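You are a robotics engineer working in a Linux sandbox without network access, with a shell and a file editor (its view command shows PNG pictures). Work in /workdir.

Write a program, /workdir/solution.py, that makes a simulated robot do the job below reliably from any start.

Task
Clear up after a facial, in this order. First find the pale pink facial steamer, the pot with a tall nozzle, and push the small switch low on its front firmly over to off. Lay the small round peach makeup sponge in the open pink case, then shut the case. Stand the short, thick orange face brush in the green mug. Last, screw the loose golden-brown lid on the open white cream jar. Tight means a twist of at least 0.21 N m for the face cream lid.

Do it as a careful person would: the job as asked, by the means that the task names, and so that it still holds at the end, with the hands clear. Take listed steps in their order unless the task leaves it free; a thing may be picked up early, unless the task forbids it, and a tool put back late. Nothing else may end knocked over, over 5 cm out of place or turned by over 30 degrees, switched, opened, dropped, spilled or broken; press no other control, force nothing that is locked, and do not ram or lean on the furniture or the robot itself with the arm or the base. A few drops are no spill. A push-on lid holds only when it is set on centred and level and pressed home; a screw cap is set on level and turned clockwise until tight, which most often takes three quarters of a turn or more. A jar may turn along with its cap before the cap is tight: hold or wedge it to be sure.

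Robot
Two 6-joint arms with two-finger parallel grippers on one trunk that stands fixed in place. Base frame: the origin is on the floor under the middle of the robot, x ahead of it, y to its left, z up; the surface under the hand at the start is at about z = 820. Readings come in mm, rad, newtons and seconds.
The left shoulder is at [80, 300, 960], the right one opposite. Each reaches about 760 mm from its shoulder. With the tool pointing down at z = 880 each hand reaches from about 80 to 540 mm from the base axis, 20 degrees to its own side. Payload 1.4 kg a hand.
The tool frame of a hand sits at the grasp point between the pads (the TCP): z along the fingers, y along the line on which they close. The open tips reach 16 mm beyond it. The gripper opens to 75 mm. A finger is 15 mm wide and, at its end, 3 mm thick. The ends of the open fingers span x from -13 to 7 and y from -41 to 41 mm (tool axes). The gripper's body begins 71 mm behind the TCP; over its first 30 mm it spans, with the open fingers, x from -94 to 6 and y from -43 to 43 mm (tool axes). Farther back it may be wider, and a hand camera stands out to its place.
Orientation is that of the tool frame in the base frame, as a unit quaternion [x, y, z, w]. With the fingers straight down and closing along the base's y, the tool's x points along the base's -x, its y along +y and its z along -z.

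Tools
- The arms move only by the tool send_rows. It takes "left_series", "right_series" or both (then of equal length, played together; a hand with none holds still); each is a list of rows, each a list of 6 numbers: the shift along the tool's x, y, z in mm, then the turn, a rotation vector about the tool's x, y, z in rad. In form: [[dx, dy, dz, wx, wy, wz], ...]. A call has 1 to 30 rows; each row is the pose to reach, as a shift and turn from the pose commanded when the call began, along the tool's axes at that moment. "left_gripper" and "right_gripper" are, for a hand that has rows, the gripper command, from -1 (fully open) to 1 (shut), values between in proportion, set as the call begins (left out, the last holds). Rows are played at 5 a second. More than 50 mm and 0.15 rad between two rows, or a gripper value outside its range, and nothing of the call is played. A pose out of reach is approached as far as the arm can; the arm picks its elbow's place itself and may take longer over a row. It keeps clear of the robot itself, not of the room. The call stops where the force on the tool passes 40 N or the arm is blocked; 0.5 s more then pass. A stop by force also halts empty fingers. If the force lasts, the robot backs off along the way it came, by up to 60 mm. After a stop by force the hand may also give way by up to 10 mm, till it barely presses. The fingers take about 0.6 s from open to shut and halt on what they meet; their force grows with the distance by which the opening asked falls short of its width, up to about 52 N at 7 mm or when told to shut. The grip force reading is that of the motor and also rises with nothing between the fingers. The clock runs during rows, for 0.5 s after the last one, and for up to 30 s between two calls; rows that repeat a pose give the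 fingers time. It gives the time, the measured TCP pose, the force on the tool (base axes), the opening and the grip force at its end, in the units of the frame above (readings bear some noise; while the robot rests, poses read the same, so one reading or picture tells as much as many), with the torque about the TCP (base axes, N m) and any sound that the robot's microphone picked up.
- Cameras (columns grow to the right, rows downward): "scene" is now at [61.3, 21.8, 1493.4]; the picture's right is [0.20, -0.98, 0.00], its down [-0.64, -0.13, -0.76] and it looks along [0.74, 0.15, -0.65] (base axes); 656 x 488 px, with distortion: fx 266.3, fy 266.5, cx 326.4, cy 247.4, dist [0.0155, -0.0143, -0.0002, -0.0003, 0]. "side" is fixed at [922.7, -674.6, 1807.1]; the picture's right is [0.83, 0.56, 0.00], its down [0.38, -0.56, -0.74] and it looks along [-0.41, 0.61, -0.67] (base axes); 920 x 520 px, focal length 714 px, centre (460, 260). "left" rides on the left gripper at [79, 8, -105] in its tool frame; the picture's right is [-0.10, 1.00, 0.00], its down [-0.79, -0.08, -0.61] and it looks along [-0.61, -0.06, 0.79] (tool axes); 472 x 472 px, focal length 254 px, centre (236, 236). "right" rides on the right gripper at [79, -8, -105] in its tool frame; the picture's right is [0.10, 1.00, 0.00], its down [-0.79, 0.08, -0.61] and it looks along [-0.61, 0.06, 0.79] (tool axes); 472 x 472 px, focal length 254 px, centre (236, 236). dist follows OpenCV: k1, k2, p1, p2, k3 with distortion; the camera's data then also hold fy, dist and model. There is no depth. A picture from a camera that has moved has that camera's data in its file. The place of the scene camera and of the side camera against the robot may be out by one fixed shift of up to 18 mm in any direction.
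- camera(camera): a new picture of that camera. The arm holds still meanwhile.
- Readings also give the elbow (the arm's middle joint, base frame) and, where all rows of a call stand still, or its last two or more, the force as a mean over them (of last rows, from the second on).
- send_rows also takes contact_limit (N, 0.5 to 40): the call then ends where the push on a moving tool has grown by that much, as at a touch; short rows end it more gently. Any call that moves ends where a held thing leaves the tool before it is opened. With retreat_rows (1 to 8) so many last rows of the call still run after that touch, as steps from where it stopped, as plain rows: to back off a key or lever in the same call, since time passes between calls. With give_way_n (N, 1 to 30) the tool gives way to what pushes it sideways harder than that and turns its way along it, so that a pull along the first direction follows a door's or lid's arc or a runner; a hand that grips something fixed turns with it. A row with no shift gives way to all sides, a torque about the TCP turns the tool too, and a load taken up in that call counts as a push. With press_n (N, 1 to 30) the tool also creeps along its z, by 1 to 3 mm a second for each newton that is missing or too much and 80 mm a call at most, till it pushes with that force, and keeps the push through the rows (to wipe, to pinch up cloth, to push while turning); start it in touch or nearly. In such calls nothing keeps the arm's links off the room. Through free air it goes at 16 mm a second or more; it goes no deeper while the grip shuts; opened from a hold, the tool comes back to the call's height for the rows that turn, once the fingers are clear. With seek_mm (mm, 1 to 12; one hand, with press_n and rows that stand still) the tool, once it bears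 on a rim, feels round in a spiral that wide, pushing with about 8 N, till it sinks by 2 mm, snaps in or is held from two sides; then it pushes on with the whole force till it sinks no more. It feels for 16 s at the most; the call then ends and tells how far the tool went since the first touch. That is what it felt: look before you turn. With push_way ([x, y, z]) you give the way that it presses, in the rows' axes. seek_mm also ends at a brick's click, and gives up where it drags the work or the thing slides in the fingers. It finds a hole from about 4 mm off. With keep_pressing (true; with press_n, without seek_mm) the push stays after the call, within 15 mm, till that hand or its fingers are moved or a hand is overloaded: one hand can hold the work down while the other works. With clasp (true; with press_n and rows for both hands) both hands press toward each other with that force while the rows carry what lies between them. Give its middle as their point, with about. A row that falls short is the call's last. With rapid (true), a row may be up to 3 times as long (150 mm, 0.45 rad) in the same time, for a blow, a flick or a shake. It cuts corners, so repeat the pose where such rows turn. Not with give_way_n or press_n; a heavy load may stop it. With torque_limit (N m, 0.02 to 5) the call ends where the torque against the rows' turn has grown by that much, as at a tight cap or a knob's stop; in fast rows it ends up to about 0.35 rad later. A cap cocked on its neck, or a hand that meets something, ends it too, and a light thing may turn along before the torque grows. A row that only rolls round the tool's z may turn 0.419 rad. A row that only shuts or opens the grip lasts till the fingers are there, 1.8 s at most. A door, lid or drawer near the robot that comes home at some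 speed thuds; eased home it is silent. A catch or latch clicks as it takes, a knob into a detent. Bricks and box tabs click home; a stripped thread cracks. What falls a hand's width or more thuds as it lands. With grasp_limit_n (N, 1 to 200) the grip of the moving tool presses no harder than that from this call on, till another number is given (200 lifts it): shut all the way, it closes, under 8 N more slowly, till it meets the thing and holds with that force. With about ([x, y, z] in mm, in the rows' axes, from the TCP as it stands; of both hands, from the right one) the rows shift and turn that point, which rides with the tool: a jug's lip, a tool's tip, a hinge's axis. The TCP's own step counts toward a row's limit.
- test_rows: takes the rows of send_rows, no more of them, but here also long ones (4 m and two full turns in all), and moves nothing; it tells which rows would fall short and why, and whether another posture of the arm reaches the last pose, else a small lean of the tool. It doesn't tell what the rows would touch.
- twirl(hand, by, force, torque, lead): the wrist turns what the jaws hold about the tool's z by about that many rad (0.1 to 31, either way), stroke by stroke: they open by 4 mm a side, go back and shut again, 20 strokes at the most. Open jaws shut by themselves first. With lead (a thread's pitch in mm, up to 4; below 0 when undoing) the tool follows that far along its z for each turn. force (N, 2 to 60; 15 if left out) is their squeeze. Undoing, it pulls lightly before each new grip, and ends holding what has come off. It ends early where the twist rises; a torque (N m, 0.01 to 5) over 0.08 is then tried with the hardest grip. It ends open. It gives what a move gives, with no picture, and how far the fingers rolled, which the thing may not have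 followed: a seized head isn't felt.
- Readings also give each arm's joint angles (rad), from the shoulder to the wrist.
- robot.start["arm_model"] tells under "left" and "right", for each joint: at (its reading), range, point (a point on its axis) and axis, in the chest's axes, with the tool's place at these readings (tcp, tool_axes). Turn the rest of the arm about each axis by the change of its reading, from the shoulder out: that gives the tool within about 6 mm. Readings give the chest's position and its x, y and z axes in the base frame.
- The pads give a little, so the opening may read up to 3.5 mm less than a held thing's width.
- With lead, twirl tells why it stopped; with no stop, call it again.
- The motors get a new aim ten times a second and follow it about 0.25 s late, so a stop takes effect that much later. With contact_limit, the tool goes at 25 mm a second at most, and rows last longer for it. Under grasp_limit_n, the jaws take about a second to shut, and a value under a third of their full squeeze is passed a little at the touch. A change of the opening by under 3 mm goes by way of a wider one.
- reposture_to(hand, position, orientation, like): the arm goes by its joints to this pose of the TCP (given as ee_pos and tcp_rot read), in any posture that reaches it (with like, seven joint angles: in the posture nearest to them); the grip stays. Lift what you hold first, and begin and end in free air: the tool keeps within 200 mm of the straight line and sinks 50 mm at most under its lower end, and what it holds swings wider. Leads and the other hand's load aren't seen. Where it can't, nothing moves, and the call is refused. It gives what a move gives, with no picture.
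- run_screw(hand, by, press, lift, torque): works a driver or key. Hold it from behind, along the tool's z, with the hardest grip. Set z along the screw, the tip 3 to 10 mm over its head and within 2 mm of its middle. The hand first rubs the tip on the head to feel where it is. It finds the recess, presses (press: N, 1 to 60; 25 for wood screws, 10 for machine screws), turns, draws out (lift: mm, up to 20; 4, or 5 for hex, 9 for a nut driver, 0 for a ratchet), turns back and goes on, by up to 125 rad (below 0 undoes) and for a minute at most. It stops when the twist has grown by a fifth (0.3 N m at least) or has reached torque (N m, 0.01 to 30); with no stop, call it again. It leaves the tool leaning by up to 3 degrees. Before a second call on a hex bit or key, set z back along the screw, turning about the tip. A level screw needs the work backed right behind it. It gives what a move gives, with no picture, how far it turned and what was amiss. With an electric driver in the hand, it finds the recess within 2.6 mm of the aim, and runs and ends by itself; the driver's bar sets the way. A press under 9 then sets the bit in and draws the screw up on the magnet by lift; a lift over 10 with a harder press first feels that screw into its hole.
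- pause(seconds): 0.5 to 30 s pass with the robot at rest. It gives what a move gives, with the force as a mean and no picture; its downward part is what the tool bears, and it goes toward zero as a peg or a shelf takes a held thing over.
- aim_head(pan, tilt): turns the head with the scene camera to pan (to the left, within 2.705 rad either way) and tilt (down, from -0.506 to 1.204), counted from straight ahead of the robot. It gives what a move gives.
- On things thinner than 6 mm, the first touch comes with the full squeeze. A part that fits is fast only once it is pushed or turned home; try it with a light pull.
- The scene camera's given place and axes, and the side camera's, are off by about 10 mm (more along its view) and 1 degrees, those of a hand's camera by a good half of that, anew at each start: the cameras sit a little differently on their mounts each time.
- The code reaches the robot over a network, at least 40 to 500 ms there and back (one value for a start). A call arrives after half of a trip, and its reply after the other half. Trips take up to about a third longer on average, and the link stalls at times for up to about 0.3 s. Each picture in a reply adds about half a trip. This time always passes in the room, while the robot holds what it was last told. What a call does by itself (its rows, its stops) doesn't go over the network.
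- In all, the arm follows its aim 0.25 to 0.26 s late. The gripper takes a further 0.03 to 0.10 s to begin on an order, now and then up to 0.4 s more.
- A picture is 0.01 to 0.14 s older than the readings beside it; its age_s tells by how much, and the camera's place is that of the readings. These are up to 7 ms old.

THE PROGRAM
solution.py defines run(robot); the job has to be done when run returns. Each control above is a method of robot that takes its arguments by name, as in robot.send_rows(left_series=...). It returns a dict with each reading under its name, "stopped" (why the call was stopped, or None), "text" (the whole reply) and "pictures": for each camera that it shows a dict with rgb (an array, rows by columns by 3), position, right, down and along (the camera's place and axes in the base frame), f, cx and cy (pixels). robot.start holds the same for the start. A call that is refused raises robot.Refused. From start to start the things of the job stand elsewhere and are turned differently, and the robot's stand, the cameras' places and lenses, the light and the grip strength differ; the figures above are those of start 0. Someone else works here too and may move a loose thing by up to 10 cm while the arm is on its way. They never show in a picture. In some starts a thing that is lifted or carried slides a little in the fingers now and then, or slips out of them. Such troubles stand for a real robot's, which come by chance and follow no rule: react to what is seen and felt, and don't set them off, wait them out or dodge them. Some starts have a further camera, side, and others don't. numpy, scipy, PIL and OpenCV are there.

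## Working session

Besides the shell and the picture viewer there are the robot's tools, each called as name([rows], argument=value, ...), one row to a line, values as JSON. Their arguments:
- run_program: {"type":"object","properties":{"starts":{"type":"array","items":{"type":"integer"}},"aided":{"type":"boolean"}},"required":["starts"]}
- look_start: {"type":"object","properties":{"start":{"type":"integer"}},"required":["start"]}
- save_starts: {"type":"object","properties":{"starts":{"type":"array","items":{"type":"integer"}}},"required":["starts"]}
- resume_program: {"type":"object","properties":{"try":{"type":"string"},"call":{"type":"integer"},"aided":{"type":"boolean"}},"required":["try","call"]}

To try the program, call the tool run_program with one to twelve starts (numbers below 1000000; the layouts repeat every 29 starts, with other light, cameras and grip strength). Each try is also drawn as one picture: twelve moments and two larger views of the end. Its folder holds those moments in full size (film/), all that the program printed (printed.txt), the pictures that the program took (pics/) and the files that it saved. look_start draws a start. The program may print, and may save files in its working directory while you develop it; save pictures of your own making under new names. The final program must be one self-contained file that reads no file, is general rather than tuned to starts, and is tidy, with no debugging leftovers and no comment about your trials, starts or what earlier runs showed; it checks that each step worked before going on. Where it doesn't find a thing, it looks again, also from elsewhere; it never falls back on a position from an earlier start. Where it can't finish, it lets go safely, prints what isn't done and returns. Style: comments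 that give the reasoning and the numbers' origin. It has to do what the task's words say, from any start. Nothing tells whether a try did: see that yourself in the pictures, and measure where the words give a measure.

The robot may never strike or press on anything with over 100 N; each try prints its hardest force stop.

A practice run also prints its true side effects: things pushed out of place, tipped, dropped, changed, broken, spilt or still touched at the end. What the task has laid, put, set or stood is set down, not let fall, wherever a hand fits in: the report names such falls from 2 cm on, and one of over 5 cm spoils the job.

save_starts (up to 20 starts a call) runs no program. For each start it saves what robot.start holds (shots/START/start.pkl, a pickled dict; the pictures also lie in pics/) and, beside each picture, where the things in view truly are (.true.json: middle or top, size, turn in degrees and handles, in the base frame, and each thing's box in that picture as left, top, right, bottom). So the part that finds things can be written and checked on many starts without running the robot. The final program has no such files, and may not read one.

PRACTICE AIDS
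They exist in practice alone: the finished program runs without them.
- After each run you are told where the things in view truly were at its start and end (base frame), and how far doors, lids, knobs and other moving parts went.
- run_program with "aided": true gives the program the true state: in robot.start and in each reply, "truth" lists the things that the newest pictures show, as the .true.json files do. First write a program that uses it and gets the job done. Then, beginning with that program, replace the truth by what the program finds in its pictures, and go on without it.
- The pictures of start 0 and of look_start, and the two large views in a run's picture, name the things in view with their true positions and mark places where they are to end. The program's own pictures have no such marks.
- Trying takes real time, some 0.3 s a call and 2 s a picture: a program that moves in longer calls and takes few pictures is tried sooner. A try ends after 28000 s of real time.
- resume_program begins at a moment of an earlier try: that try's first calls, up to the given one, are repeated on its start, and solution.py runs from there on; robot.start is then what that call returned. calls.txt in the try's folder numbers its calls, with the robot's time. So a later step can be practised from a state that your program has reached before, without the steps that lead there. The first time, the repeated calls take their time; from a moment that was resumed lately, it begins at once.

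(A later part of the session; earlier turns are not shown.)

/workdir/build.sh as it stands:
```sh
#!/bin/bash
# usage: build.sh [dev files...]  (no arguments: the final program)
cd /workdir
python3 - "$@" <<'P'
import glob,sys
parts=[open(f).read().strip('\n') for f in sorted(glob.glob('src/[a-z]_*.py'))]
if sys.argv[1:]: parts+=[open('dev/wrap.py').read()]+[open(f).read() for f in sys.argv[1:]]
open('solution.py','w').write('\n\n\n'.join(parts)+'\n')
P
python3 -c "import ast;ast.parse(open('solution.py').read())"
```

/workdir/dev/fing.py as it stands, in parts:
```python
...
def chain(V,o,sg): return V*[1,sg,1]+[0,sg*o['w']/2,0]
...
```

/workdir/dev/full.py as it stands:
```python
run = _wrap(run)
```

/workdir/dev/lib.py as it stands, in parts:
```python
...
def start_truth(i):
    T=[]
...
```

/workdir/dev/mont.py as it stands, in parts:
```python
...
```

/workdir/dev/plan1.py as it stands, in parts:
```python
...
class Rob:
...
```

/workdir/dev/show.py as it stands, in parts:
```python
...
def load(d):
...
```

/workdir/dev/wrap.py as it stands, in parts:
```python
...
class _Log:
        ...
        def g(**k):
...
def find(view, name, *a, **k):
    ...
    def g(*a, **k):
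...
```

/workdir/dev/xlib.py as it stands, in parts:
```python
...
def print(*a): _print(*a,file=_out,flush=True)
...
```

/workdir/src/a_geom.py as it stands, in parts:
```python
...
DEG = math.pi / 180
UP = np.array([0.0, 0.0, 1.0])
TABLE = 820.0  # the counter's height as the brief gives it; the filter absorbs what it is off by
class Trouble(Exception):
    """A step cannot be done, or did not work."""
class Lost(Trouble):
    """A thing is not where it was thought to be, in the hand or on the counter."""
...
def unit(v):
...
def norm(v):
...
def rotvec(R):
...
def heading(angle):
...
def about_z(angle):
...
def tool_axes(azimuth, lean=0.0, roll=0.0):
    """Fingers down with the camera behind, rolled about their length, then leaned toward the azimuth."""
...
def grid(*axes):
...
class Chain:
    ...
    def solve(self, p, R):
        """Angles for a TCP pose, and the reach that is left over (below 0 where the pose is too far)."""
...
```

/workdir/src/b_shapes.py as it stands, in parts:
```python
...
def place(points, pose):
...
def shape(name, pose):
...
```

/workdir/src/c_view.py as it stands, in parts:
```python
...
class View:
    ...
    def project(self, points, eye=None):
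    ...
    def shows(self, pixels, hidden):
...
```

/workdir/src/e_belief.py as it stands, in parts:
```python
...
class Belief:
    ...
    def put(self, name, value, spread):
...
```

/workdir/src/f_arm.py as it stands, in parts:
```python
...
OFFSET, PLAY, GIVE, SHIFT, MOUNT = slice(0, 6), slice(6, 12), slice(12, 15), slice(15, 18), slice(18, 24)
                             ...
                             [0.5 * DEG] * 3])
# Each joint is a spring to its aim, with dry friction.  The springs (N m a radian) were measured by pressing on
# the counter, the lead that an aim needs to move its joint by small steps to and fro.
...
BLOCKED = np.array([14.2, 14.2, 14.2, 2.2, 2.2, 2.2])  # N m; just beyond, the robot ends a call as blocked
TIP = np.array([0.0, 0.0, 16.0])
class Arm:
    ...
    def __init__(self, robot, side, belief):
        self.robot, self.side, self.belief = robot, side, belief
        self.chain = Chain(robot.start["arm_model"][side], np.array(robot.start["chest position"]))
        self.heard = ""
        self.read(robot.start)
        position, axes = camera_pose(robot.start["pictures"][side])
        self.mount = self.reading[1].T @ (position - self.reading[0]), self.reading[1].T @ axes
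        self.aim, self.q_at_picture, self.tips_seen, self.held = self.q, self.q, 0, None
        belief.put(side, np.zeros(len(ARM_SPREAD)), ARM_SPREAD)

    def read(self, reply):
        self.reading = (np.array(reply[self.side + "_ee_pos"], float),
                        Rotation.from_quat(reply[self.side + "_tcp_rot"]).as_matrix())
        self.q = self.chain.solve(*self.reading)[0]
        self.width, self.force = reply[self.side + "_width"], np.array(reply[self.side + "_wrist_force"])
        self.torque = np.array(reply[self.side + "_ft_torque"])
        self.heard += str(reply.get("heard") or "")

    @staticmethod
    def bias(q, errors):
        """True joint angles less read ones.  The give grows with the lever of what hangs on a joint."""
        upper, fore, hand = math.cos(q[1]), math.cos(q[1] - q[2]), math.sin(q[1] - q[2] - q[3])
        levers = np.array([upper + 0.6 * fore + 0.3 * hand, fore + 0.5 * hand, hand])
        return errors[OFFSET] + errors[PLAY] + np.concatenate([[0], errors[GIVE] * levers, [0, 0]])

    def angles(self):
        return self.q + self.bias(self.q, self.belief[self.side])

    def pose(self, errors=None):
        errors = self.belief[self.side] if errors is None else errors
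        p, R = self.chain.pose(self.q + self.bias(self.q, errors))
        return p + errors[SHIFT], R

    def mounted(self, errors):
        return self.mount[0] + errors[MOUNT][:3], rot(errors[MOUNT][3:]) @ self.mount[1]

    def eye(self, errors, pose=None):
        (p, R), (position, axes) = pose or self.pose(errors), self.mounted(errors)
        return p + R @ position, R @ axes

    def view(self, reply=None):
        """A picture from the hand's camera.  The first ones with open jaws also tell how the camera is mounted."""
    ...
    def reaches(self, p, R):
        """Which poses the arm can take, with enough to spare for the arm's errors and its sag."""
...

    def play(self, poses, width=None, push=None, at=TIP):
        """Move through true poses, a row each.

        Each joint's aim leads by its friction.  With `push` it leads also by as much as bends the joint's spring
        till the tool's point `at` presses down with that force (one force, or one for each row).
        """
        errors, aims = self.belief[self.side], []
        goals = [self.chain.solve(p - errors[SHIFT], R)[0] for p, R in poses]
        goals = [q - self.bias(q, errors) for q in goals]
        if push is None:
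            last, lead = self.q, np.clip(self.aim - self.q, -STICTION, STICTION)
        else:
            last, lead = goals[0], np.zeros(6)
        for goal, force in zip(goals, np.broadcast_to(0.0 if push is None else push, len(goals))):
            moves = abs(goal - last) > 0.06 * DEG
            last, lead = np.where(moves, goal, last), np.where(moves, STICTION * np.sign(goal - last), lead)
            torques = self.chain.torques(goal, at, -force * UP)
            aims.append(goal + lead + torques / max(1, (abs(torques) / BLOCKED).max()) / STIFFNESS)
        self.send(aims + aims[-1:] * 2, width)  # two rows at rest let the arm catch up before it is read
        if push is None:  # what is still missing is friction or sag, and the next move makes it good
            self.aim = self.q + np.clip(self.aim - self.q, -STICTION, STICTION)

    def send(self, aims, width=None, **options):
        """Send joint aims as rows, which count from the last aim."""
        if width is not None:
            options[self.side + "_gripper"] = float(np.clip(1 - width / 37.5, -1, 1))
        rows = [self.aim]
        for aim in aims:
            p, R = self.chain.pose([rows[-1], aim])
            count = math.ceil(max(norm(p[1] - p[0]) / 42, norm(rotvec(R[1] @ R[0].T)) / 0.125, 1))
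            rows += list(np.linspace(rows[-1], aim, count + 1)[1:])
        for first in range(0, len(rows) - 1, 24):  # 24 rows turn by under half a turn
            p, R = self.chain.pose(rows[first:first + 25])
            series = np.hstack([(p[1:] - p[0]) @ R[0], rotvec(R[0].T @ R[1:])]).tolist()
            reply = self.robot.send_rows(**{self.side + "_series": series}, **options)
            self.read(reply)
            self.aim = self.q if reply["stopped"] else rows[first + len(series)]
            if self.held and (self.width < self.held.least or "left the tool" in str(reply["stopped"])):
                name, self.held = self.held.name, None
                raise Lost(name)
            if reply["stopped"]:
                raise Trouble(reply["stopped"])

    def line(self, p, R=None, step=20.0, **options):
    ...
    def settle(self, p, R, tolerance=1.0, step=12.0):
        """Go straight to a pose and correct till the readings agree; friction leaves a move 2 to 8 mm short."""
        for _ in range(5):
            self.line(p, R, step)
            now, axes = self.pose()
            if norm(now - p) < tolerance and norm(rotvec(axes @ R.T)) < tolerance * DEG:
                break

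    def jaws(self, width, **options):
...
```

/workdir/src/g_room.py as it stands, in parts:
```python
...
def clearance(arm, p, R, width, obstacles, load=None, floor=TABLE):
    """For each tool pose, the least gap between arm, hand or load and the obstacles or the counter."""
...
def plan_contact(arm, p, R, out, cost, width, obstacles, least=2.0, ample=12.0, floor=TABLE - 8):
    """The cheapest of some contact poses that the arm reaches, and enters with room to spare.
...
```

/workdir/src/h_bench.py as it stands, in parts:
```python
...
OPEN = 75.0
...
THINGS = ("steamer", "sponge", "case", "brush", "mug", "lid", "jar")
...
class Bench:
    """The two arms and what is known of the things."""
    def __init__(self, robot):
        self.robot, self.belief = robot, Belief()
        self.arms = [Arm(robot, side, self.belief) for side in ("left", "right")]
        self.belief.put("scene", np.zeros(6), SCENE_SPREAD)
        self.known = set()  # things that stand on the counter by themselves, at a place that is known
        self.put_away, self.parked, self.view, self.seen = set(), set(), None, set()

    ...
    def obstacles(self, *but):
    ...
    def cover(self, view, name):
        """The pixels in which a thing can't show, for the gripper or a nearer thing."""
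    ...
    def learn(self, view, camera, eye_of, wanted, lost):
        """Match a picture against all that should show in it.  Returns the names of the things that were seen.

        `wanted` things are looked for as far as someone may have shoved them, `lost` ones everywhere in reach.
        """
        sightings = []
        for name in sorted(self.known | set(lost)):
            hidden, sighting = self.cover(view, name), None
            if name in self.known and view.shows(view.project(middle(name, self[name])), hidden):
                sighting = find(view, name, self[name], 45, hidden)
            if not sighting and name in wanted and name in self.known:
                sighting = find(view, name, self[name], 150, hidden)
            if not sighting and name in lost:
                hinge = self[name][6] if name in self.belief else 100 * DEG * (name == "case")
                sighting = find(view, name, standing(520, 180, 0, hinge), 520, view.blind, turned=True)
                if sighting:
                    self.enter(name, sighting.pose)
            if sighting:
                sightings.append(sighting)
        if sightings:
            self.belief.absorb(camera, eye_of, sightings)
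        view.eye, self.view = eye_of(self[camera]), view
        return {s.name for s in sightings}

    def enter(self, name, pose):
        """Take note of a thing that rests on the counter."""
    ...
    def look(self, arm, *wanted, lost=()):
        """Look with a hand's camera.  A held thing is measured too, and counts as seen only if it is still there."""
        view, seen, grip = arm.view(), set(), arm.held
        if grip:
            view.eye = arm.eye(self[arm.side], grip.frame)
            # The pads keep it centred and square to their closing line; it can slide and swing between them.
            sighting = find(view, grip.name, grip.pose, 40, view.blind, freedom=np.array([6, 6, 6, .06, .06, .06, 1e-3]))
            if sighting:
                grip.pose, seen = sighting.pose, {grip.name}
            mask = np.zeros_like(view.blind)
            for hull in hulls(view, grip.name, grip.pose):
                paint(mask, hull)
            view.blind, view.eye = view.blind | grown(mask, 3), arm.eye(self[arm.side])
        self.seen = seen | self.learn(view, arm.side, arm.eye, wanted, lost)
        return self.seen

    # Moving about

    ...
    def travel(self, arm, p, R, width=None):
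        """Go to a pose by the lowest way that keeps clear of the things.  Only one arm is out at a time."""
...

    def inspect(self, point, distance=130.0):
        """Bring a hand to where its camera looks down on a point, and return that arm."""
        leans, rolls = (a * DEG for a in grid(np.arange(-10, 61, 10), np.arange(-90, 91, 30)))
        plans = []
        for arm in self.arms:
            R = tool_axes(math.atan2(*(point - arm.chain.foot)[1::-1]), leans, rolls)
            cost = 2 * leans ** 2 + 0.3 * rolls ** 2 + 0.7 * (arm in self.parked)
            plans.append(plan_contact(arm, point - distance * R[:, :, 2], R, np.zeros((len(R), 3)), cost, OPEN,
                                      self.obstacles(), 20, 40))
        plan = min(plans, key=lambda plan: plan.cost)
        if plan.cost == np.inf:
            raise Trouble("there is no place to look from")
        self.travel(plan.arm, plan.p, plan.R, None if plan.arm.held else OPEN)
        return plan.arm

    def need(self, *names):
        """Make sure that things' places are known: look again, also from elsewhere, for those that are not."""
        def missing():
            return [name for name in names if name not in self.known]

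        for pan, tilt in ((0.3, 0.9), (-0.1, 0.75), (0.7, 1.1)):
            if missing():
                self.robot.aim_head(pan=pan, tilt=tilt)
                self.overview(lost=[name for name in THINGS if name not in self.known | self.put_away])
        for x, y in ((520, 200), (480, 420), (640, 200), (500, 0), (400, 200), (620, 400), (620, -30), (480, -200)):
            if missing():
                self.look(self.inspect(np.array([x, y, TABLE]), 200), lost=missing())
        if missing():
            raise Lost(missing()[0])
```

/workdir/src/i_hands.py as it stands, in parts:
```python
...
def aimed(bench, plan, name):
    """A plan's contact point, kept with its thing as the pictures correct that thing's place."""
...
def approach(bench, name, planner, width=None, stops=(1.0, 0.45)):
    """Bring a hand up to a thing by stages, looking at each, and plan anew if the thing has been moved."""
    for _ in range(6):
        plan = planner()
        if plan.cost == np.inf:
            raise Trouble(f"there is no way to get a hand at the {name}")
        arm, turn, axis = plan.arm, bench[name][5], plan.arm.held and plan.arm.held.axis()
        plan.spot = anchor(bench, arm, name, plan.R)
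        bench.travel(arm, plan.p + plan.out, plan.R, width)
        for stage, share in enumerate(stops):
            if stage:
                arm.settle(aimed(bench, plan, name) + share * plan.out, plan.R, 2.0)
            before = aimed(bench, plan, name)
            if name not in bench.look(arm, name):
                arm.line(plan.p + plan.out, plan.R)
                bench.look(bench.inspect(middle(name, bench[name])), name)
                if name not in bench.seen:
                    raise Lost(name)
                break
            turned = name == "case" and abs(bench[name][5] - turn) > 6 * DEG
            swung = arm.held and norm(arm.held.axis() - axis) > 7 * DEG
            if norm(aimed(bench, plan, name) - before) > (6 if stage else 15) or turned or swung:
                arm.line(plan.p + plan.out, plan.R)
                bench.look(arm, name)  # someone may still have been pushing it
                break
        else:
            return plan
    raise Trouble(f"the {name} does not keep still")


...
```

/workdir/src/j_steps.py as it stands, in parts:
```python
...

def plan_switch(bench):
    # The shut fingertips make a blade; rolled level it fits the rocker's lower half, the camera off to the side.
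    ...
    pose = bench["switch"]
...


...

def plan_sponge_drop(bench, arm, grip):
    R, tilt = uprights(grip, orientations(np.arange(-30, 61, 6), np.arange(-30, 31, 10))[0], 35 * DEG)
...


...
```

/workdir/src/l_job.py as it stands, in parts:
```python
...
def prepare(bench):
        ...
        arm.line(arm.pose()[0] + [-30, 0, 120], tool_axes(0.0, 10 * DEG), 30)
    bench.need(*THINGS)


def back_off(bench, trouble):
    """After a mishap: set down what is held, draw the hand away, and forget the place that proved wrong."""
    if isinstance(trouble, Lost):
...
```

```bash
cd /workdir && cat > dev/ed.py <<'E'
def sub(path, old, new, count=1):
    path='/workdir/'+path; s=open(path).read(); assert old in s, (path, old); open(path,'w').write(s.replace(old,new,count))
def cut(path, a, b, new):
    path='/workdir/'+path; s=open(path).read(); i=s.index(a); j=s.index(b,i) if b else len(s); open(path,'w').write(s[:i]+new+s[j:])
E
python3 - <<'E'
import sys; sys.path.insert(0,'dev')
from ed import *
cut('src/f_arm.py','# Each joint is a spring','BLOCKED','''# Each joint is a spring to its aim, with dry friction that grows with its load.  The springs (N m a radian) were
# measured by pressing on the counter, the lead that an aim needs to move its joint by small steps to and fro.
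STIFFNESS = np.array([80.0, 80, 80, 10, 10, 10])
STICTION, LOAD_STICTION = np.array([0.14, 0.07, 0.1, 0.1, 0.18, 0.18]) * DEG, np.array([0.45, 0.18, 0.28]) * DEG
''')
cut('src/f_arm.py','    @staticmethod\n    def bias','    def angles','''    @staticmethod
    def levers(q):
        """How hard the arm's weight bears on the shoulder, the elbow and the wrist's pitch."""
        upper, fore, hand = math.cos(q[1]), math.cos(q[1] - q[2]), math.sin(q[1] - q[2] - q[3])
        return np.array([upper + 0.6 * fore + 0.3 * hand, fore + 0.5 * hand, hand])

    def bias(self, q, errors):
        """True joint angles less read ones."""
        return errors[OFFSET] + errors[PLAY] + np.pad(errors[GIVE] * self.levers(q), (1, 2))

    def friction(self, q):
        return STICTION + np.pad(LOAD_STICTION * abs(self.levers(q)), (1, 2))

''')
cut('src/f_arm.py','    def play(','    def send(','''    def play(self, poses, width=None, push=None, at=TIP):
        """Move through true poses, a row each.

        Each joint's aim leads by its friction.  With `push` it leads also by as much as bends the joint's spring
        till the tool's point `at` presses down with that force (one force, or one for each row).
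        """
        errors, aims = self.belief[self.side], []
        goals = [self.chain.solve(p - errors[SHIFT], R)[0] for p, R in poses]
        goals = [q - self.bias(q, errors) for q in goals]
        if push is None:
            last, lead = self.q, np.clip((self.aim - self.q - self.sag) / self.friction(self.q), -1, 1)
        else:
            last, lead = goals[0], np.zeros(6)
        for goal, force in zip(goals, np.broadcast_to(0.0 if push is None else push, len(goals))):
            moves = abs(goal - last) > 0.06 * DEG
            last, lead = np.where(moves, goal, last), np.where(moves, np.sign(goal - last), lead)
            torques = self.chain.torques(goal, at, -force * UP)
            torques /= max(1, (abs(torques) / BLOCKED).max())
            aims.append(goal + self.sag * (push is None) + lead * self.friction(goal) + torques / STIFFNESS)
        self.send(aims + aims[-1:] * 2, width)  # two rows at rest let the arm catch up before it is read
        if push is None:  # what friction does not explain is sag, and the next move makes it good
            gap, band = self.aim - self.q, self.friction(self.q)
            self.sag = np.clip(np.clip(0.7 * self.sag, gap - band, gap + band), -0.8 * DEG, 0.8 * DEG)

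''')
sub('src/f_arm.py','''        self.heard = ""
        self.read''','''        self.heard, self.sag, self.surveyed = "", np.zeros(6), set()
        self.read''')
sub('src/f_arm.py','''        for _ in range(5):
            self.line(p, R, step)
            now, axes = self.pose()
            if norm(now - p) < tolerance and norm(rotvec(axes @ R.T)) < tolerance * DEG:
                break
''','''        for tries in range(5):
            self.line(p, R, step)
            now, axes = self.pose()
            if norm(now - p) < tolerance and norm(rotvec(axes @ R.T)) < tolerance * DEG:
                break
            if tries and norm(now - p) > 12:
                raise Trouble("the hand met something")
''')
cut('src/h_bench.py','        sightings = []\n        for name in sorted','            if not sighting and name in lost','''        sightings = []
        for name in sorted(self.known | set(lost)):
            hidden, sighting = self.cover(view, name), None
            if name in self.known:
                shown = view.shows(view.project(np.vstack(shape(name, self[name]))), hidden).mean()
                if shown > 0.25:
                    sighting = find(view, name, self[name], 45, hidden)
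                if not sighting and (name in wanted or shown > 0.8):
                    sighting = find(view, name, self[name], 150, hidden)
''')
sub('src/h_bench.py','''        return self.seen

    # Moving''','''        arm.surveyed |= {name for name in self.seen - seen if norm(self[name][:3] - view.eye[0]) < 360}
        return self.seen

    # Moving''')
cut('src/h_bench.py','    def inspect(','    def need(','''    def inspect(self, point, distance=130.0, arms=None):
        """Bring a hand to where its camera looks down on a point, and return that arm."""
        leans, rolls, spans = grid(np.arange(-10, 61, 10) * DEG, np.arange(-90, 91, 30) * DEG, [0, 40, 80])
        plans = []
        for arm in arms or self.arms:
            R = tool_axes(math.atan2(*(point - arm.chain.foot)[1::-1]), leans, rolls)
            cost = 2 * leans ** 2 + 0.3 * rolls ** 2 + spans / 60 + 0.7 * (arm in self.parked)
            least = 20 if arm.surveyed else 45  # an arm that has seen nothing yet may be 25 mm off its readings
            plans.append(plan_contact(arm, point - (distance + spans[:, None]) * R[:, :, 2], R, np.zeros((len(R), 3)),
                                      cost, OPEN, self.obstacles(), least, least + 20))
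        plan = min(plans, key=lambda plan: plan.cost)
        if plan.cost == np.inf:
            raise Trouble("there is no place to look from")
        self.travel(plan.arm, plan.p, plan.R, None if plan.arm.held else OPEN)
        return plan.arm

    def survey(self, arm, *names):
        """Look from above at those things that an arm has not yet seen from near by."""
        for name in names:
            if name in self.known and name not in arm.surveyed:
                if name not in self.look(self.inspect(self[name][:3], 170, [arm]), name):
                    raise Lost(name)
                arm.surveyed.add(name)

''')
sub('src/i_hands.py','''        arm, turn, axis =''','''        if name not in plan.arm.surveyed:
            bench.survey(plan.arm, name)
            continue
        arm, turn, axis =''')
cut('src/j_steps.py','def plan_switch','# ------------------------------------------------------------------------------------------ the sponge'[:40]+'--',"""XX""") if 0 else None
cut('src/j_steps.py','def plan_switch','def plan_sponge_drop','''def plan_switch(bench, gap):
    """The fingers lie one above the other, the lower tip on the counter, the camera off to the side."""
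    azimuth, lean, roll = (a * DEG for a in grid(np.arange(-60, 61, 7.5), np.arange(30, 62, 3), [-90, 90]))
    pose = bench["switch"]
    R = about_z(pose[5]) @ tool_axes(azimuth, lean, roll)
    inward = heading(pose[5])
    out = 55 * unit(0.5 * UP - inward - R[:, :, 2])
    cost = 3 * (1 - R[:, :, 2] @ inward)
    p = place([-7, 0, 0], pose) + np.outer((3 + gap / 2) * np.sin(lean), UP) - R @ TIP
    return min((plan_contact(arm, p, R, out, cost, gap, bench.obstacles("switch"), 6, 24, TABLE - 24)
                for arm in bench.arms), key=lambda plan: plan.cost)


def switch_off(bench):
    """Push the rocker's lower half, which stands out while it is on, till it clicks over.

    It has to be met 7 to 10 mm above the counter, or the steamer slides away first.  The stretched arm cannot hold
    a height that well, so the lower finger glides on the counter and the gap between the fingers sets the height.
    """
    bench.need("steamer")
    if "switch" not in bench.known:
        bench.belief.put("switch", np.append(bench["steamer"][:5], [0, 9 * DEG]), [20, 20, .4, .004, .004, .1, .05])
        bench.known.add("switch")
    gap = (3.5, 5.5, 2.0)[bench.tries % 3]
    plan = approach(bench, "switch", lambda: plan_switch(bench, gap), gap, stops=(1.0, 0.55))
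    arm, inward, arm.heard = plan.arm, heading(bench["switch"][5]), ""
    face = aimed(bench, plan, "switch")
    arm.settle(face - 14 * inward + 6 * UP, plan.R, 3.0)
    arm.play([(face + depth * inward, plan.R) for depth in (-14, -14, -12, -10, -8)], push=[1, 2, 3, 3, 3])
    for depth in (-2, 2, 5, 8):  # the rocker's edge travels 3 mm
        if "click" not in arm.heard:
            arm.play([(face + (depth - back) * inward, plan.R) for back in (4, 3, 2, 1, 0)], push=3)
    arm.play([(face + (-12 * inward + 8 * UP) * share, plan.R) for share in (0, 0.5, 1)])
    arm.line(face + plan.out, plan.R)
    if "click" not in arm.heard:
        raise Trouble("the switch did not click over")
    bench.belief.put("switch", np.append(bench["switch"][:6], -9 * DEG), [5, 5, .4, .004, .004, .05, .05])


# ----------------------------------------------------------------------------------------- the sponge and case

''')
sub('src/l_job.py','''    bench.need(*THINGS)
''','''    bench.need(*THINGS)
    for name in ("mug", "brush", "jar", "lid", "case", "sponge"):  # the head's camera is up to 25 mm out
        if norm(bench[name][:2] - bench.arms[0].chain.foot[:2]) < 660:
            bench.survey(bench.arms[0], name)
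''')
sub('src/l_job.py','''    for _ in range(5):
        try:
            return''','''    for bench.tries in range(5):
        try:
            return''')
sub('src/h_bench.py','''self.put_away, self.parked, self.view, self.seen = set(), set(), None, set()''','''self.put_away, self.parked = set(), set()
        self.view, self.seen = None, set()  # the last picture, and what was found in it
        self.tries, self.jar_home = 0, None''')
E
cat > dev/plan3.py <<'E'
from plan1 import *
def bench_of(i):
    st=pickle.load(open(f'shots/{i}/start.pkl','rb')); b=Bench(Rob(st)); T=start_truth(i)
    for n in T: b.enter(n,T[n])
    b.parked={b.arms[1]}
    return b
def show(p):
    if p.cost==np.inf: return 'INF'
    q=np.degrees(p.arm.chain.solve(p.p,p.R)[0]).round()
    return f"{p.cost:.1f}{p.arm.side[0]} l{math.degrees(math.acos(-p.R[2,2])):.0f} r{q[5]:.0f}"
if __name__=='__main__':
  for i in range(29):
    b=bench_of(i); o=f'{i:2d}'
    p=plan_switch(b,3.5); o+=' sw '+show(p)
    if p.cost<np.inf: o+=f" az {math.degrees(math.atan2(p.R[1,2],p.R[0,2])):.0f} gap {clearance(p.arm,p.p[None],p.R[None],3.5,b.obstacles('switch'),floor=0)[0]:.0f} floor {clearance(p.arm,p.p[None],p.R[None],3.5,[])[0]:.1f}"
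    print(o,flush=True)
E
python3 dev/plan3.py | paste - - 
```

```text
 0 sw 0.6l l60 r-85 az -7 gap 27 floor 0.4	 1 sw INF
 2 sw INF	 3 sw 0.6l l60 r-81 az -7 gap 27 floor 0.4
 4 sw 2.3l l30 r68 az -30 gap 23 floor 0.2	 5 sw 0.7l l57 r82 az -15 gap 28 floor 0.4
 6 sw 0.9l l51 r87 az -7 gap 23 floor 0.4	 7 sw 0.6l l60 r-85 az -7 gap 27 floor 0.4
 8 sw 0.9l l60 r77 az -22 gap 25 floor 0.4	 9 sw 0.6l l60 r-85 az -7 gap 27 floor 0.4
10 sw 2.9l l39 r-100 az -30 gap 25 floor 0.3	11 sw 1.1l l45 r-75 az 0 gap 21 floor 0.4
12 sw 0.6l l60 r-85 az -7 gap 27 floor 0.4	13 sw 2.3l l36 r-97 az -22 gap 26 floor 0.3
14 sw 1.4l l45 r71 az -30 gap 22 floor 0.4	15 sw 4.3l l51 r61 az -38 gap 12 floor 0.4
16 sw 0.7l l60 r-90 az -15 gap 28 floor 0.4	17 sw 1.0l l48 r90 az -7 gap 26 floor 0.4
18 sw 1.1l l45 r-83 az -7 gap 28 floor 0.4	19 sw 0.6l l60 r-85 az -7 gap 27 floor 0.4
20 sw 1.6l l45 r70 az -30 gap 22 floor 0.4	21 sw 1.6l l42 r-76 az 0 gap 23 floor 0.3
22 sw 0.6l l60 r-85 az -7 gap 27 floor 0.4	23 sw 2.1l l39 r76 az -22 gap 26 floor 0.3
24 sw 0.6l l60 r85 az -7 gap 29 floor 0.4	25 sw 1.7l l45 r-67 az 15 gap 20 floor 0.4
26 sw 0.6l l60 r-84 az -7 gap 27 floor 0.4	27 sw 0.6l l60 r87 az -7 gap 29 floor 0.4
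28 sw 0.6l l60 r-86 az -7 gap 27 floor 0.4	
```

```bash
cd /workdir && cat > dev/b8.py <<'E'
from plan3 import *
for i in (1,2,15,10):
    b=bench_of(i); print(i,{n:b[n][:2].round().tolist() for n in b.known})
    az,lean,roll=(a*DEG for a in grid(np.arange(-75,76,7.5),np.arange(30,68,3),np.arange(-120,121,15)))
    pose=b['switch']; R=tool_axes(az,lean,roll); p=place([-7,0,5],pose)-R@TIP; inward=heading(0.)
    for arm in b.arms:
        ok=arm.reaches(p,R); 
        if not ok.any(): continue
        k=np.flatnonzero(ok); g=clearance(arm,p[k],R[k],3.5,b.obstacles('switch'),floor=0); f=clearance(arm,p[k],R[k],3.5,[])
        o=np.argsort(-np.minimum(g,25)+100*(f<-3)+abs(R[k,2,0])*10)[:5]
        print(arm.side,ok.sum(),[(int(az[k[j]]/DEG),round(lean[k[j]]/DEG),round(roll[k[j]]/DEG),int(g[j]),int(f[j]),int(arm.chain.solve(p[k[j]],R[k[j]])[1])) for j in o])
E
python3 dev/b8.py
```

```text
1 {'jar': [473.0, 139.0], 'mug': [454.0, 387.0], 'switch': [777.0, 115.0], 'case': [669.0, -133.0], 'steamer': [777.0, 115.0], 'lid': [520.0, 40.0], 'brush': [629.0, 193.0], 'sponge': [660.0, -20.0]}
left 345 [(-14, 54, -90, 26, 1, 8), (-14, 51, -105, 26, 0, 7), (-14, 54, -105, 26, 0, 15), (-7, 54, -105, 25, 0, 6), (-14, 57, -90, 22, 1, 16)]
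2 {'jar': [449.0, 242.0], 'mug': [406.0, 471.0], 'switch': [727.0, 165.0], 'case': [480.0, -116.0], 'steamer': [727.0, 165.0], 'lid': [470.0, 90.0], 'brush': [602.0, 211.0], 'sponge': [610.0, 30.0]}
left 1365 [(7, 39, -120, 24, 0, 9), (0, 39, -105, 20, 1, 13), (7, 42, -120, 22, 0, 19), (0, 36, -120, 20, 0, 12), (-7, 39, -90, 17, 2, 13)]
15 {'jar': [613.0, 222.0], 'mug': [451.0, 554.0], 'switch': [727.0, 215.0], 'case': [445.0, -91.0], 'steamer': [727.0, 215.0], 'lid': [470.0, 140.0], 'brush': [429.0, 401.0], 'sponge': [610.0, 80.0]}
left 1504 [(-37, 51, 90, 13, 1, 9), (-29, 45, 90, 10, 1, 10), (-37, 48, 105, 11, 0, 8), (-29, 48, 90, 10, 1, 20), (-37, 51, 105, 11, 0, 16)]
10 {'brush': [606.0, 203.0], 'jar': [480.0, 249.0], 'mug': [527.0, 525.0], 'switch': [727.0, 115.0], 'steamer': [727.0, 115.0], 'lid': [470.0, 40.0], 'case': [464.0, -162.0], 'sponge': [610.0, -20.0]}
left 1142 [(-22, 39, -90, 25, 2, 11), (-22, 42, -90, 26, 2, 22), (-29, 39, -90, 25, 2, 14), (-29, 42, -90, 23, 2, 25), (-14, 36, -105, 25, 1, 4)]
```

```bash
cd /workdir && python3 - <<'E'
import sys; sys.path.insert(0,'dev')
from ed import *
cut('src/j_steps.py','    azimuth, lean, roll = (a * DEG for a in grid(np.arange(-60, 61, 7.5)','    p = place([-7, 0, 0]','''    azimuth, lean, roll, rise = grid(np.arange(-60, 61, 7.5) * DEG, np.arange(30, 62, 3) * DEG, [-90 * DEG, 90 * DEG],
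                                     [0.5, 1.5, 4])
    pose = bench["switch"]
    R = about_z(pose[5]) @ tool_axes(azimuth, lean, roll)
    inward = heading(pose[5])
    out = 55 * unit(np.outer(rise, UP) - inward - R[:, :, 2])
    cost = 3 * (1 - R[:, :, 2] @ inward) + 0.1 * rise
''')
E
python3 dev/plan3.py | paste - - - | cut -c1-200; ./build.sh dev/full.py
```

```text
 0 sw 0.7l l60 r-85 az -7 gap 27 floor 0.4	 1 sw 2.3l l54 r-93 az -22 gap 17 floor 0.4	 2 sw 3.0l l39 r-83 az -7 gap 17 floor 0.3
 3 sw 0.6l l60 r-81 az -7 gap 27 floor 0.4	 4 sw 2.0l l36 r76 az -22 gap 25 floor 0.3	 5 sw 0.8l l57 r82 az -15 gap 28 floor 0.4
 6 sw 1.0l l51 r87 az -7 gap 23 floor 0.4	 7 sw 0.7l l60 r-85 az -7 gap 27 floor 0.4	 8 sw 0.9l l60 r77 az -22 gap 25 floor 0.4
 9 sw 0.7l l60 r-85 az -7 gap 27 floor 0.4	10 sw 1.9l l42 r-93 az -22 gap 26 floor 0.3	11 sw 1.1l l45 r-75 az 0 gap 21 floor 0.4
12 sw 0.7l l60 r-85 az -7 gap 27 floor 0.4	13 sw 1.9l l39 r-90 az -15 gap 26 floor 0.3	14 sw 1.5l l45 r71 az -30 gap 22 floor 0.4
15 sw 3.0l l51 r61 az -38 gap 12 floor 0.4	16 sw 0.8l l60 r-90 az -15 gap 28 floor 0.4	17 sw 1.1l l48 r90 az -7 gap 26 floor 0.4
18 sw 1.0l l60 r-85 az -7 gap 24 floor 0.4	19 sw 0.7l l60 r-85 az -7 gap 27 floor 0.4	20 sw 1.6l l45 r70 az -30 gap 22 floor 0.4
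21 sw 1.3l l45 r-77 az 0 gap 21 floor 0.4	22 sw 0.7l l60 r-85 az -7 gap 27 floor 0.4	23 sw 1.5l l45 r84 az -15 gap 26 floor 0.4
24 sw 0.6l l60 r85 az -7 gap 29 floor 0.4	25 sw 1.6l l45 r-67 az 15 gap 20 floor 0.4	26 sw 0.6l l60 r-84 az -7 gap 27 floor 0.4
27 sw 0.7l l60 r87 az -7 gap 29 floor 0.4	28 sw 0.7l l60 r-86 az -7 gap 27 floor 0.4	
```

run_program(starts=[0,15,1,2], aided=true)

```text
start 0: the program ran to its end; ended at 126 s after 76 calls; force stops 0; side effects: none; picture: runs/018_start0/film.png
truly, at the start (base frame, mm): steamer switch middle [726.0, 165.0, 836.0], turned to 9.0 degrees (shut -9.0, open 9.0); makeup sponge middle [610.0, 30.0, 834.0]; travel soap case top [507.0, -102.0, 823.0], turned -140.0 degrees; travel soap case lid middle [533.0, -133.0, 892.0], turned to 100.0 degrees (shut 0.0, open 140.0); silicone face brush middle [509.0, 258.0, 879.0], turned -180.0 degrees; mint mug top [508.0, 537.0, 824.0], turned 56.0 degrees; face cream jar middle [417.0, 175.0, 843.0], turned 44.0 degrees; electric toothbrush middle [419.0, -380.0, 840.0], turned -90.0 degrees; mouthwash bottle middle [450.0, -450.0, 904.0], turned -90.0 degrees; mouthwash cap middle [450.0, -450.0, 982.0], turned -90.0 degrees; electric toothbrush middle [429.0, -495.0, 840.0], turned -90.0 degrees; face cream lid middle [470.0, 90.0, 826.0], turned -90.0 degrees; travel soap case middle [507.0, -102.0, 838.0], turned -140.0 degrees; tooth mug middle [517.0, 550.0, 869.0], turned 56.0 degrees; nail polish cap middle [650.0, -200.0, 858.0], turned -90.0 degrees; folded glasses middle [650.0, 420.0, 841.0], turned -85.0 degrees
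truly, at the end (base frame, mm): steamer switch middle [726.0, 165.0, 836.0], turned to -9.0 degrees (shut -9.0, open 9.0); makeup sponge middle [503.0, -95.0, 843.0]; travel soap case top [507.0, -102.0, 823.0], turned -140.0 degrees; travel soap case lid middle [533.0, -133.0, 892.0], turned to 100.0 degrees (shut 0.0, open 140.0); silicone face brush middle [562.0, 317.0, 834.0], turned 134.0 degrees; mint mug top [508.0, 537.0, 824.0], turned 56.0 degrees; face cream jar middle [417.0, 175.0, 843.0], turned 44.0 degrees; mouthwash cap middle [450.0, -450.0, 982.0], turned -90.0 degrees; mouthwash bottle middle [450.0, -450.0, 904.0], turned -90.0 degrees; hand soap pump middle [509.0, -550.0, 975.0], slid to -0.0 (shut 0.0, open 12.0); toothbrush middle [450.0, -651.0, 827.0], turned -90.0 degrees
truly, parts that move: steamer switch turns from -9 (shut) to 9 (open) degrees: 9 at the start, -9 to 9 on the way, -9 at the end; travel soap case lid turns from 0 (shut) to 140 (open) degrees: 100 at the start, 100 to 100 on the way, 100 at the end; hand soap pump slides from 0 (shut) to 12 (open) mm: -0 at the start, -0 to -0 on the way, -0 at the end; left bench drawer slides from 0 (shut) to 400 (open) mm: 0 at the start, 0 to 0 on the way, 0 at the end; ultrasonic start key slides from 0 (shut) to 3 (open) mm: -0 at the start, -0 to -0 on the way, -0 at the end; middle bench drawer slides from 0 (shut) to 400 (open) mm: 0 at the start, 0 to 0 on the way, 0 at the end; steamer nozzle turns from 0 (shut) to 45 (open) degrees: -0 at the start, -0 to -0 on the way, -0 at the end; UV start key slides from 0 (shut) to 3 (open) mm: -0 at the start, -0 to -0 on the way, -0 at the end
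! 68 the sponge is not where it was expected
! 76 there is no way to get a hand at the sponge
! 76 there is no way to get a hand at the sponge
! 76 there is no way to get a hand at the sponge
! 76 there is no way to get a hand at the sponge
Not done: lay the sponge in the case; shut the case; stand the brush in the mug; screw the lid tight on the jar.  Stopped because there is no way to get a hand at the sponge.

start 15: the program ran to its end; ended at 382 s after 199 calls; force stops 0; side effects: none; picture: runs/018_start15/film.png
truly, at the start (base frame, mm): steamer switch middle [726.0, 215.0, 836.0], turned to 9.0 degrees (shut -9.0, open 9.0); makeup sponge middle [610.0, 80.0, 834.0]; travel soap case top [445.0, -91.0, 823.0], turned -79.0 degrees; travel soap case lid middle [485.0, -83.0, 892.0], turned to 100.0 degrees (shut 0.0, open 140.0); silicone face brush middle [429.0, 401.0, 879.0], turned 69.0 degrees; mint mug top [451.0, 554.0, 824.0], turned 94.0 degrees; face cream jar middle [613.0, 222.0, 843.0], turned 106.0 degrees; electric toothbrush middle [419.0, -330.0, 840.0], turned -90.0 degrees; mouthwash bottle middle [450.0, -400.0, 904.0], turned -90.0 degrees; mouthwash cap middle [450.0, -400.0, 982.0], turned -90.0 degrees; electric toothbrush middle [429.0, -445.0, 840.0], turned -90.0 degrees; face cream lid middle [470.0, 140.0, 826.0], turned -90.0 degrees; travel soap case middle [445.0, -91.0, 838.0], turned -79.0 degrees; hand soap bottle middle [520.0, -500.0, 886.0], turned -90.0 degrees; hand soap pump middle [509.0, -500.0, 975.0], slid to -0.0 (shut 0.0, open 12.0); tooth mug middle [450.0, 570.0, 869.0], turned 94.0 degrees
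truly, at the end (base frame, mm): steamer switch middle [726.0, 215.0, 836.0], turned to -9.0 degrees (shut -9.0, open 9.0); makeup sponge middle [439.0, -93.0, 838.0]; travel soap case top [442.0, -91.0, 823.0], turned -79.0 degrees; travel soap case lid middle [441.0, -91.0, 859.0], turned to 0.1 degrees (shut 0.0, open 140.0); silicone face brush middle [452.0, 556.0, 883.0], turned 79.0 degrees; mint mug top [451.0, 554.0, 824.0], turned 94.0 degrees; face cream jar middle [609.0, 222.0, 843.0], turned 71.0 degrees; face cream lid middle [609.0, 222.0, 864.0], turned 110.0 degrees; comb middle [765.0, 360.0, 822.0], turned -82.0 degrees; facial steamer middle [814.0, 210.0, 927.0], turned -90.0 degrees; folded glasses middle [650.0, 470.0, 841.0], turned -85.0 degrees; UV start key middle [842.0, 355.0, 865.0], slid to -0.0 (shut 0.0, open 3.0); steamer nozzle middle [856.0, 210.0, 1056.0], turned to -0.0 degrees (shut 0.0, open 45.0); gel nail tip middle [740.0, -57.0, 849.0], turned -90.0 degrees; left bench drawer middle [560.0, 446.0, 669.0], slid to 0.0 (shut 0.0, open 400.0); gel nail tip middle [740.0, -76.0, 849.0], turned -90.0 degrees
truly, parts that move: steamer switch turns from -9 (shut) to 9 (open) degrees: 9 at the start, -9 to 9 on the way, -9 at the end; travel soap case lid turns from 0 (shut) to 140 (open) degrees: 100 at the start, 0.1 to 100 on the way, 0.1 at the end; hand soap pump slides from 0 (shut) to 12 (open) mm: -0 at the start, -0 to -0 on the way, -0 at the end; left bench drawer slides from 0 (shut) to 400 (open) mm: 0 at the start, 0 to 0 on the way, 0 at the end; steamer nozzle turns from 0 (shut) to 45 (open) degrees: -0 at the start, -0 to -0 on the way, -0 at the end; UV start key slides from 0 (shut) to 3 (open) mm: -0 at the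 start, -0 to -0 on the way, -0 at the end; middle bench drawer slides from 0 (shut) to 400 (open) mm: 0 at the start, 0 to 0 on the way, 0 at the end; UV steriliser lid turns from 0 (shut) to 100 (open) degrees: -0 at the start, -0 to -0 on the way, -0 at the end
! 29 the switch did not click over
All done.

start 1: the program ran to its end; ended at 93 s after 56 calls; force stops 0; side effects: none; picture: runs/018_start1/film.png
truly, at the start (base frame, mm): steamer switch middle [776.0, 115.0, 836.0], turned to 9.0 degrees (shut -9.0, open 9.0); makeup sponge middle [660.0, -20.0, 834.0]; travel soap case top [669.0, -133.0, 823.0], turned 63.0 degrees; travel soap case lid middle [633.0, -114.0, 892.0], turned to 100.0 degrees (shut 0.0, open 140.0); silicone face brush middle [629.0, 193.0, 879.0], turned -152.0 degrees; face cream jar middle [473.0, 139.0, 843.0], turned -84.0 degrees; tooth mug middle [451.0, 370.0, 869.0], turned -99.0 degrees; electric toothbrush middle [469.0, -430.0, 840.0], turned -90.0 degrees; mouthwash bottle middle [500.0, -500.0, 904.0], turned -90.0 degrees; electric toothbrush middle [479.0, -545.0, 840.0], turned -90.0 degrees; nail polish cap middle [700.0, -250.0, 858.0], turned -90.0 degrees; nail polish bottle middle [700.0, -250.0, 837.0], turned -90.0 degrees; middle bench drawer middle [610.0, -201.0, 669.0], slid to 0.0 (shut 0.0, open 400.0); travel soap case middle [669.0, -133.0, 838.0], turned 63.0 degrees; face cream lid middle [520.0, 40.0, 826.0], turned -90.0 degrees; hand soap bottle middle [570.0, -600.0, 886.0], turned -90.0 degrees
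truly, at the end (base frame, mm): steamer switch middle [776.0, 115.0, 836.0], turned to 9.0 degrees (shut -9.0, open 9.0); makeup sponge middle [660.0, -20.0, 834.0]; travel soap case top [669.0, -133.0, 823.0], turned 63.0 degrees; travel soap case lid middle [633.0, -114.0, 892.0], turned to 100.0 degrees (shut 0.0, open 140.0); silicone face brush middle [629.0, 193.0, 879.0], turned -152.0 degrees; face cream jar middle [473.0, 139.0, 843.0], turned -84.0 degrees; face cream lid middle [520.0, 40.0, 826.0], turned -90.0 degrees; electric toothbrush middle [469.0, -430.0, 840.0], turned -90.0 degrees; mouthwash cap middle [500.0, -500.0, 982.0], turned -90.0 degrees; mouthwash bottle middle [500.0, -500.0, 904.0], turned -90.0 degrees
truly, parts that move: steamer switch turns from -9 (shut) to 9 (open) degrees: 9 at the start, 9 to 9 on the way, 9 at the end; travel soap case lid turns from 0 (shut) to 140 (open) degrees: 100 at the start, 100 to 100 on the way, 100 at the end; middle bench drawer slides from 0 (shut) to 400 (open) mm: 0 at the start, 0 to 0 on the way, 0 at the end; left bench drawer slides from 0 (shut) to 400 (open) mm: 0 at the start, 0 to 0 on the way, 0 at the end; UV start key slides from 0 (shut) to 3 (open) mm: -0 at the start, -0 to -0 on the way, -0 at the end; steamer nozzle turns from 0 (shut) to 45 (open) degrees: -0 at the start, -0 to -0 on the way, -0 at the end; ultrasonic start key slides from 0 (shut) to 3 (open) mm: -0 at the start, -0 to -0 on the way, -0 at the end
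! 29 the steamer is not where it was expected
           ~~~~~~~~~~~~^^
Refused: row 10 steps farther than a row can; nothing moved

start 2: the program ran to its end; ended at 193 s after 107 calls; force stops 0; side effects: none; picture: runs/018_start2/film.png
truly, at the start (base frame, mm): steamer switch middle [726.0, 165.0, 836.0], turned to 9.0 degrees (shut -9.0, open 9.0); makeup sponge middle [610.0, 30.0, 834.0]; travel soap case top [480.0, -116.0, 823.0], turned 171.0 degrees; travel soap case lid middle [474.0, -156.0, 892.0], turned to 100.0 degrees (shut 0.0, open 140.0); silicone face brush middle [602.0, 211.0, 879.0], turned 157.0 degrees; mint mug top [406.0, 471.0, 824.0], turned -166.0 degrees; face cream jar middle [449.0, 242.0, 843.0], turned 109.0 degrees; electric toothbrush middle [419.0, -380.0, 840.0], turned -90.0 degrees; mouthwash bottle middle [450.0, -450.0, 904.0], turned -90.0 degrees; tooth mug middle [391.0, 467.0, 869.0], turned -166.0 degrees; mouthwash cap middle [450.0, -450.0, 982.0], turned -90.0 degrees; travel soap case middle [480.0, -116.0, 838.0], turned 171.0 degrees; electric toothbrush middle [429.0, -495.0, 840.0], turned -90.0 degrees; face cream lid middle [470.0, 90.0, 826.0], turned -90.0 degrees; nail polish cap middle [650.0, -200.0, 858.0], turned -90.0 degrees; nail polish bottle middle [650.0, -200.0, 837.0], turned -90.0 degrees
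truly, at the end (base frame, mm): steamer switch middle [726.0, 165.0, 836.0], turned to 8.8 degrees (shut -9.0, open 9.0); makeup sponge middle [610.0, 30.0, 834.0]; travel soap case top [480.0, -116.0, 823.0], turned 171.0 degrees; travel soap case lid middle [474.0, -156.0, 892.0], turned to 100.0 degrees (shut 0.0, open 140.0); silicone face brush middle [602.0, 211.0, 879.0], turned 157.0 degrees; mint mug top [406.0, 471.0, 824.0], turned -166.0 degrees; face cream jar middle [449.0, 242.0, 843.0], turned 109.0 degrees; facial steamer middle [814.0, 160.0, 927.0], turned -90.0 degrees; comb middle [765.0, 310.0, 822.0], turned -82.0 degrees; steamer nozzle middle [856.0, 160.0, 1056.0], turned to -0.0 degrees (shut 0.0, open 45.0); UV start key middle [842.0, 305.0, 865.0], slid to -0.0 (shut 0.0, open 3.0); face cream lid middle [470.0, 90.0, 826.0], turned -90.0 degrees; folded glasses middle [650.0, 420.0, 841.0], turned -85.0 degrees; jade bangle middle [755.0, 440.0, 825.0], turned -90.0 degrees; gel nail tip middle [740.0, -107.0, 849.0], turned -90.0 degrees; toothbrush charger middle [925.0, 25.0, 841.0], turned -90.0 degrees
truly, parts that move: steamer switch turns from -9 (shut) to 9 (open) degrees: 9 at the start, 8.8 to 9 on the way, 8.8 at the end; travel soap case lid turns from 0 (shut) to 140 (open) degrees: 100 at the start, 100 to 100 on the way, 100 at the end; left bench drawer slides from 0 (shut) to 400 (open) mm: 0 at the start, 0 to 0 on the way, 0 at the end; UV start key slides from 0 (shut) to 3 (open) mm: -0 at the start, -0 to -0 on the way, -0 at the end; steamer nozzle turns from 0 (shut) to 45 (open) degrees: -0 at the start, -0 to -0 on the way, -0 at the end; middle bench drawer slides from 0 (shut) to 400 (open) mm: 0 at the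 start, 0 to 0 on the way, 0 at the end
! 34 the switch did not click over
! 52 the switch did not click over
! 70 the switch did not click over
! 88 the switch did not click over
! 105 the switch did not click over
Not done: switch the steamer off; lay the sponge in the case; shut the case; stand the brush in the mug; screw the lid tight on the jar.  Stopped because the switch did not click over.
```

```bash
cd /workdir && cat > dev/b9.py <<'E'
from lib import *
# when did things move (truth)?
items,looks=pickle.load(open(f'runs/{sys.argv[1]}/log.pkl','rb')); last={}
for n,(nm,k,r) in enumerate(items):
    o=''
    for t in r.get('truth',[]):
        if 'centre' in t and any(w in t['name'] for w in sys.argv[2:]):
            c=np.array(t['centre']); key=t['name']
            if key in last and norm(c-last[key])>2.5: o+=f" {key.split()[-1]} {c.astype(int).tolist()} t{t.get('tilt')}"; last[key]=c
            last.setdefault(key,c)
    if o: print(n,nm,o)
E
python3 dev/b9.py 018_start0 brush sponge case; cut -c1-170 runs/018_start0/out.txt | grep -v settle | head -50
```

```text
0 start  toothbrush [429, -495, 840] t87
1 send_rows  toothbrush [419, -380, 840] t87 toothbrush [429, -495, 840] t87
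2 send_rows  toothbrush [419, -380, 840] t87 toothbrush [429, -495, 840] t87
3 aim_head  toothbrush [419, -380, 840] t87 toothbrush [429, -495, 840] t87
4 send_rows  toothbrush [419, -380, 840] t87 toothbrush [429, -495, 840] t87
5 send_rows  toothbrush [419, -380, 840] t87 toothbrush [429, -495, 840] t87
6 send_rows  toothbrush [419, -380, 840] t87 toothbrush [429, -495, 840] t87
18 send_rows  brush [562, 317, 834] t94
43 send_rows  sponge [603, 35, 857] tNone
44 send_rows  sponge [503, -99, 879] tNone
46 send_rows  sponge [506, -99, 877] tNone
48 send_rows  sponge [510, -105, 881] tNone
49 send_rows  sponge [505, -100, 871] tNone
50 send_rows  sponge [506, -102, 877] tNone
52 send_rows  sponge [507, -103, 883] tNone
54 send_rows  sponge [501, -98, 889] tNone
56 send_rows  sponge [499, -96, 883] tNone
58 send_rows  sponge [501, -94, 872] tNone
61 send_rows  sponge [499, -92, 867] tNone
63 send_rows  sponge [503, -95, 857] tNone
64 send_rows  sponge [503, -95, 854] tNone
65 send_rows  sponge [503, -95, 843] tNone
===== prepare #0
#3 travel left [ 360.  300. 1030.] q [ 0. 84. 73. -0. -0. -0.] lean 12
#5 travel right [ 360. -300. 1030.] q [-0. 84. 73. -0.  0.  0.] lean 12
#8 look scene  brush:0.81/1.00 case:0.98/0.94 jar:0.87/0.87 lid:0.92/1.00 mug:0.97/1.00 sponge:0.95/1.00 steamer:0.90/0.75
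#8 travel left [ 450.1  515.1 1017.3] q [29. 57. 39. -2. -0. -0.] lean 20
#11 look left ('mug',) mug:0.96/0.83/25.4
#11 travel left [439.3 259.5 979.7] q [ -6.  75.  74. -19.  -0.  -0.] lean 20
#13 look left ('brush',) brush:0.94/1.00/10.8 jar:0.96/0.96/11.1 lid:0.97/1.00/11.3 sponge:0.95/1.00/9.9 steamer:0.88/0.82/10.8
#13 travel left [444.1 -48.5 967.2] q [-42.  51.  44. -23.  -0.  -0.] lean 30
#15 look left ('case',) case:0.99/0.72/6.5 sponge:0.97/1.00/6.3
===== switch_off #15
#15 travel left [611.1 183.6 950.1] q [ -9.  51.  52. -41.  -2.  28.] lean 40
#17 look left ('switch',) steamer:0.91/0.63/0.4 switch:0.82/0.74/0.2
#17 travel left [650.  164.3 859.7] q [-20.  44.  80. -93.  11. -82.] lean 57
#19 look left ('switch',) steamer:0.85/0.50/3.3 switch:0.82/0.71/2.9
#22 look left ('switch',) steamer:0.74/0.53/1.1 switch:0.77/0.69/0.8
#29 send_rows STOPPED None {'heard': 'click'}
===== stow_sponge #30
#30 travel left [586.1  50.4 893.6] q [-22.  40.  45. -42. -18. -22.] lean 40
#32 look left ('sponge',) case:0.98/0.90/0.3 sponge:0.98/1.00/0.6
#35 look left ('sponge',) case:0.98/0.64/0.6 sponge:0.99/1.00/0.8
#43 travel left [ 501.2 -102.8  892.9] q [-42.  33.  31. -34.  -5.  -7.] lean 36
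#45 look left ('case',) sponge:0.94/0.63 case:0.98/0.85/0.3
    held [1.4 0.3 7.1] [-35.4  -0.8] w 38.8
#51 look left ('case',) sponge:0.95/0.63 case:0.98/0.78/0.2
    held [-1.5  0.3 11.4] [-31.6  -0.7] w 38.8
#53 look left ('case',) sponge:0.95/0.78 case:0.98/0.81/0.1
    held [-3.8  0.  15. ] [-28.6  -0.7] w 38.8
#53 travel left [495.4 -96.6 896.1] q [-41.  37.  37. -36.  -5.  -7.] lean 36
#55 look left ('case',) sponge:0.96/0.86 case:0.99/0.92/0.1
    held [-5.4 -0.2 17.6] [-26.9  -0.4] w 38.8
#57 look left ('case',) sponge:0.96/0.87 case:0.98/0.79/0.1
    held [-5.7 -0.2 18.2] [-26.4  -0.1] w 38.8
#66 travel left [470.2 -75.2 927.8] q [-42.  40.  33. -23.  -0.  -0.] lean 30
#68 look left ('case',) case:0.94/0.87/0.4
    sponge_inside -> False
!!!!! #68 Lost('the sponge is not where it was expected') ['stow_sponge']
#70 travel left [469.8 -75.1 927.8] q [-42.  40.  33. -23.  -0.  -0.] lean 30
#72 look left ('case',) sponge:0.97/0.97 case:0.94/0.88/0.0
    sponge_inside -> False
#73 travel left [ 360.  300. 1030.] q [ 0. 84. 73. -0. -0. -0.] lean 12
#76 look scene  sponge:0.98/0.96 brush:- brush:- case:0.94/0.94/1.0 jar:0.80/0.80/0.5 lid:0.91/1.00/0.8 mug:0.96/0.99/0.9 sponge:0.74/0.53 steamer:0.91/0.78/1.1 switch:- 
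!!!!! #76 Trouble('there is no way to get a hand at the sponge') ['stow_sponge', 'pick', 'take', 'approach']
!!!!! #76 Trouble('there is no way to get a hand at the sponge') ['stow_sponge', 'pick', 'take', 'approach']
!!!!! #76 Trouble('there is no way to get a hand at the sponge') ['stow_sponge', 'pick', 'take', 'approach']
!!!!! #76 Trouble('there is no way to get a hand at the sponge') ['stow_sponge', 'pick', 'take', 'approach']
cpu 7.028170285
```

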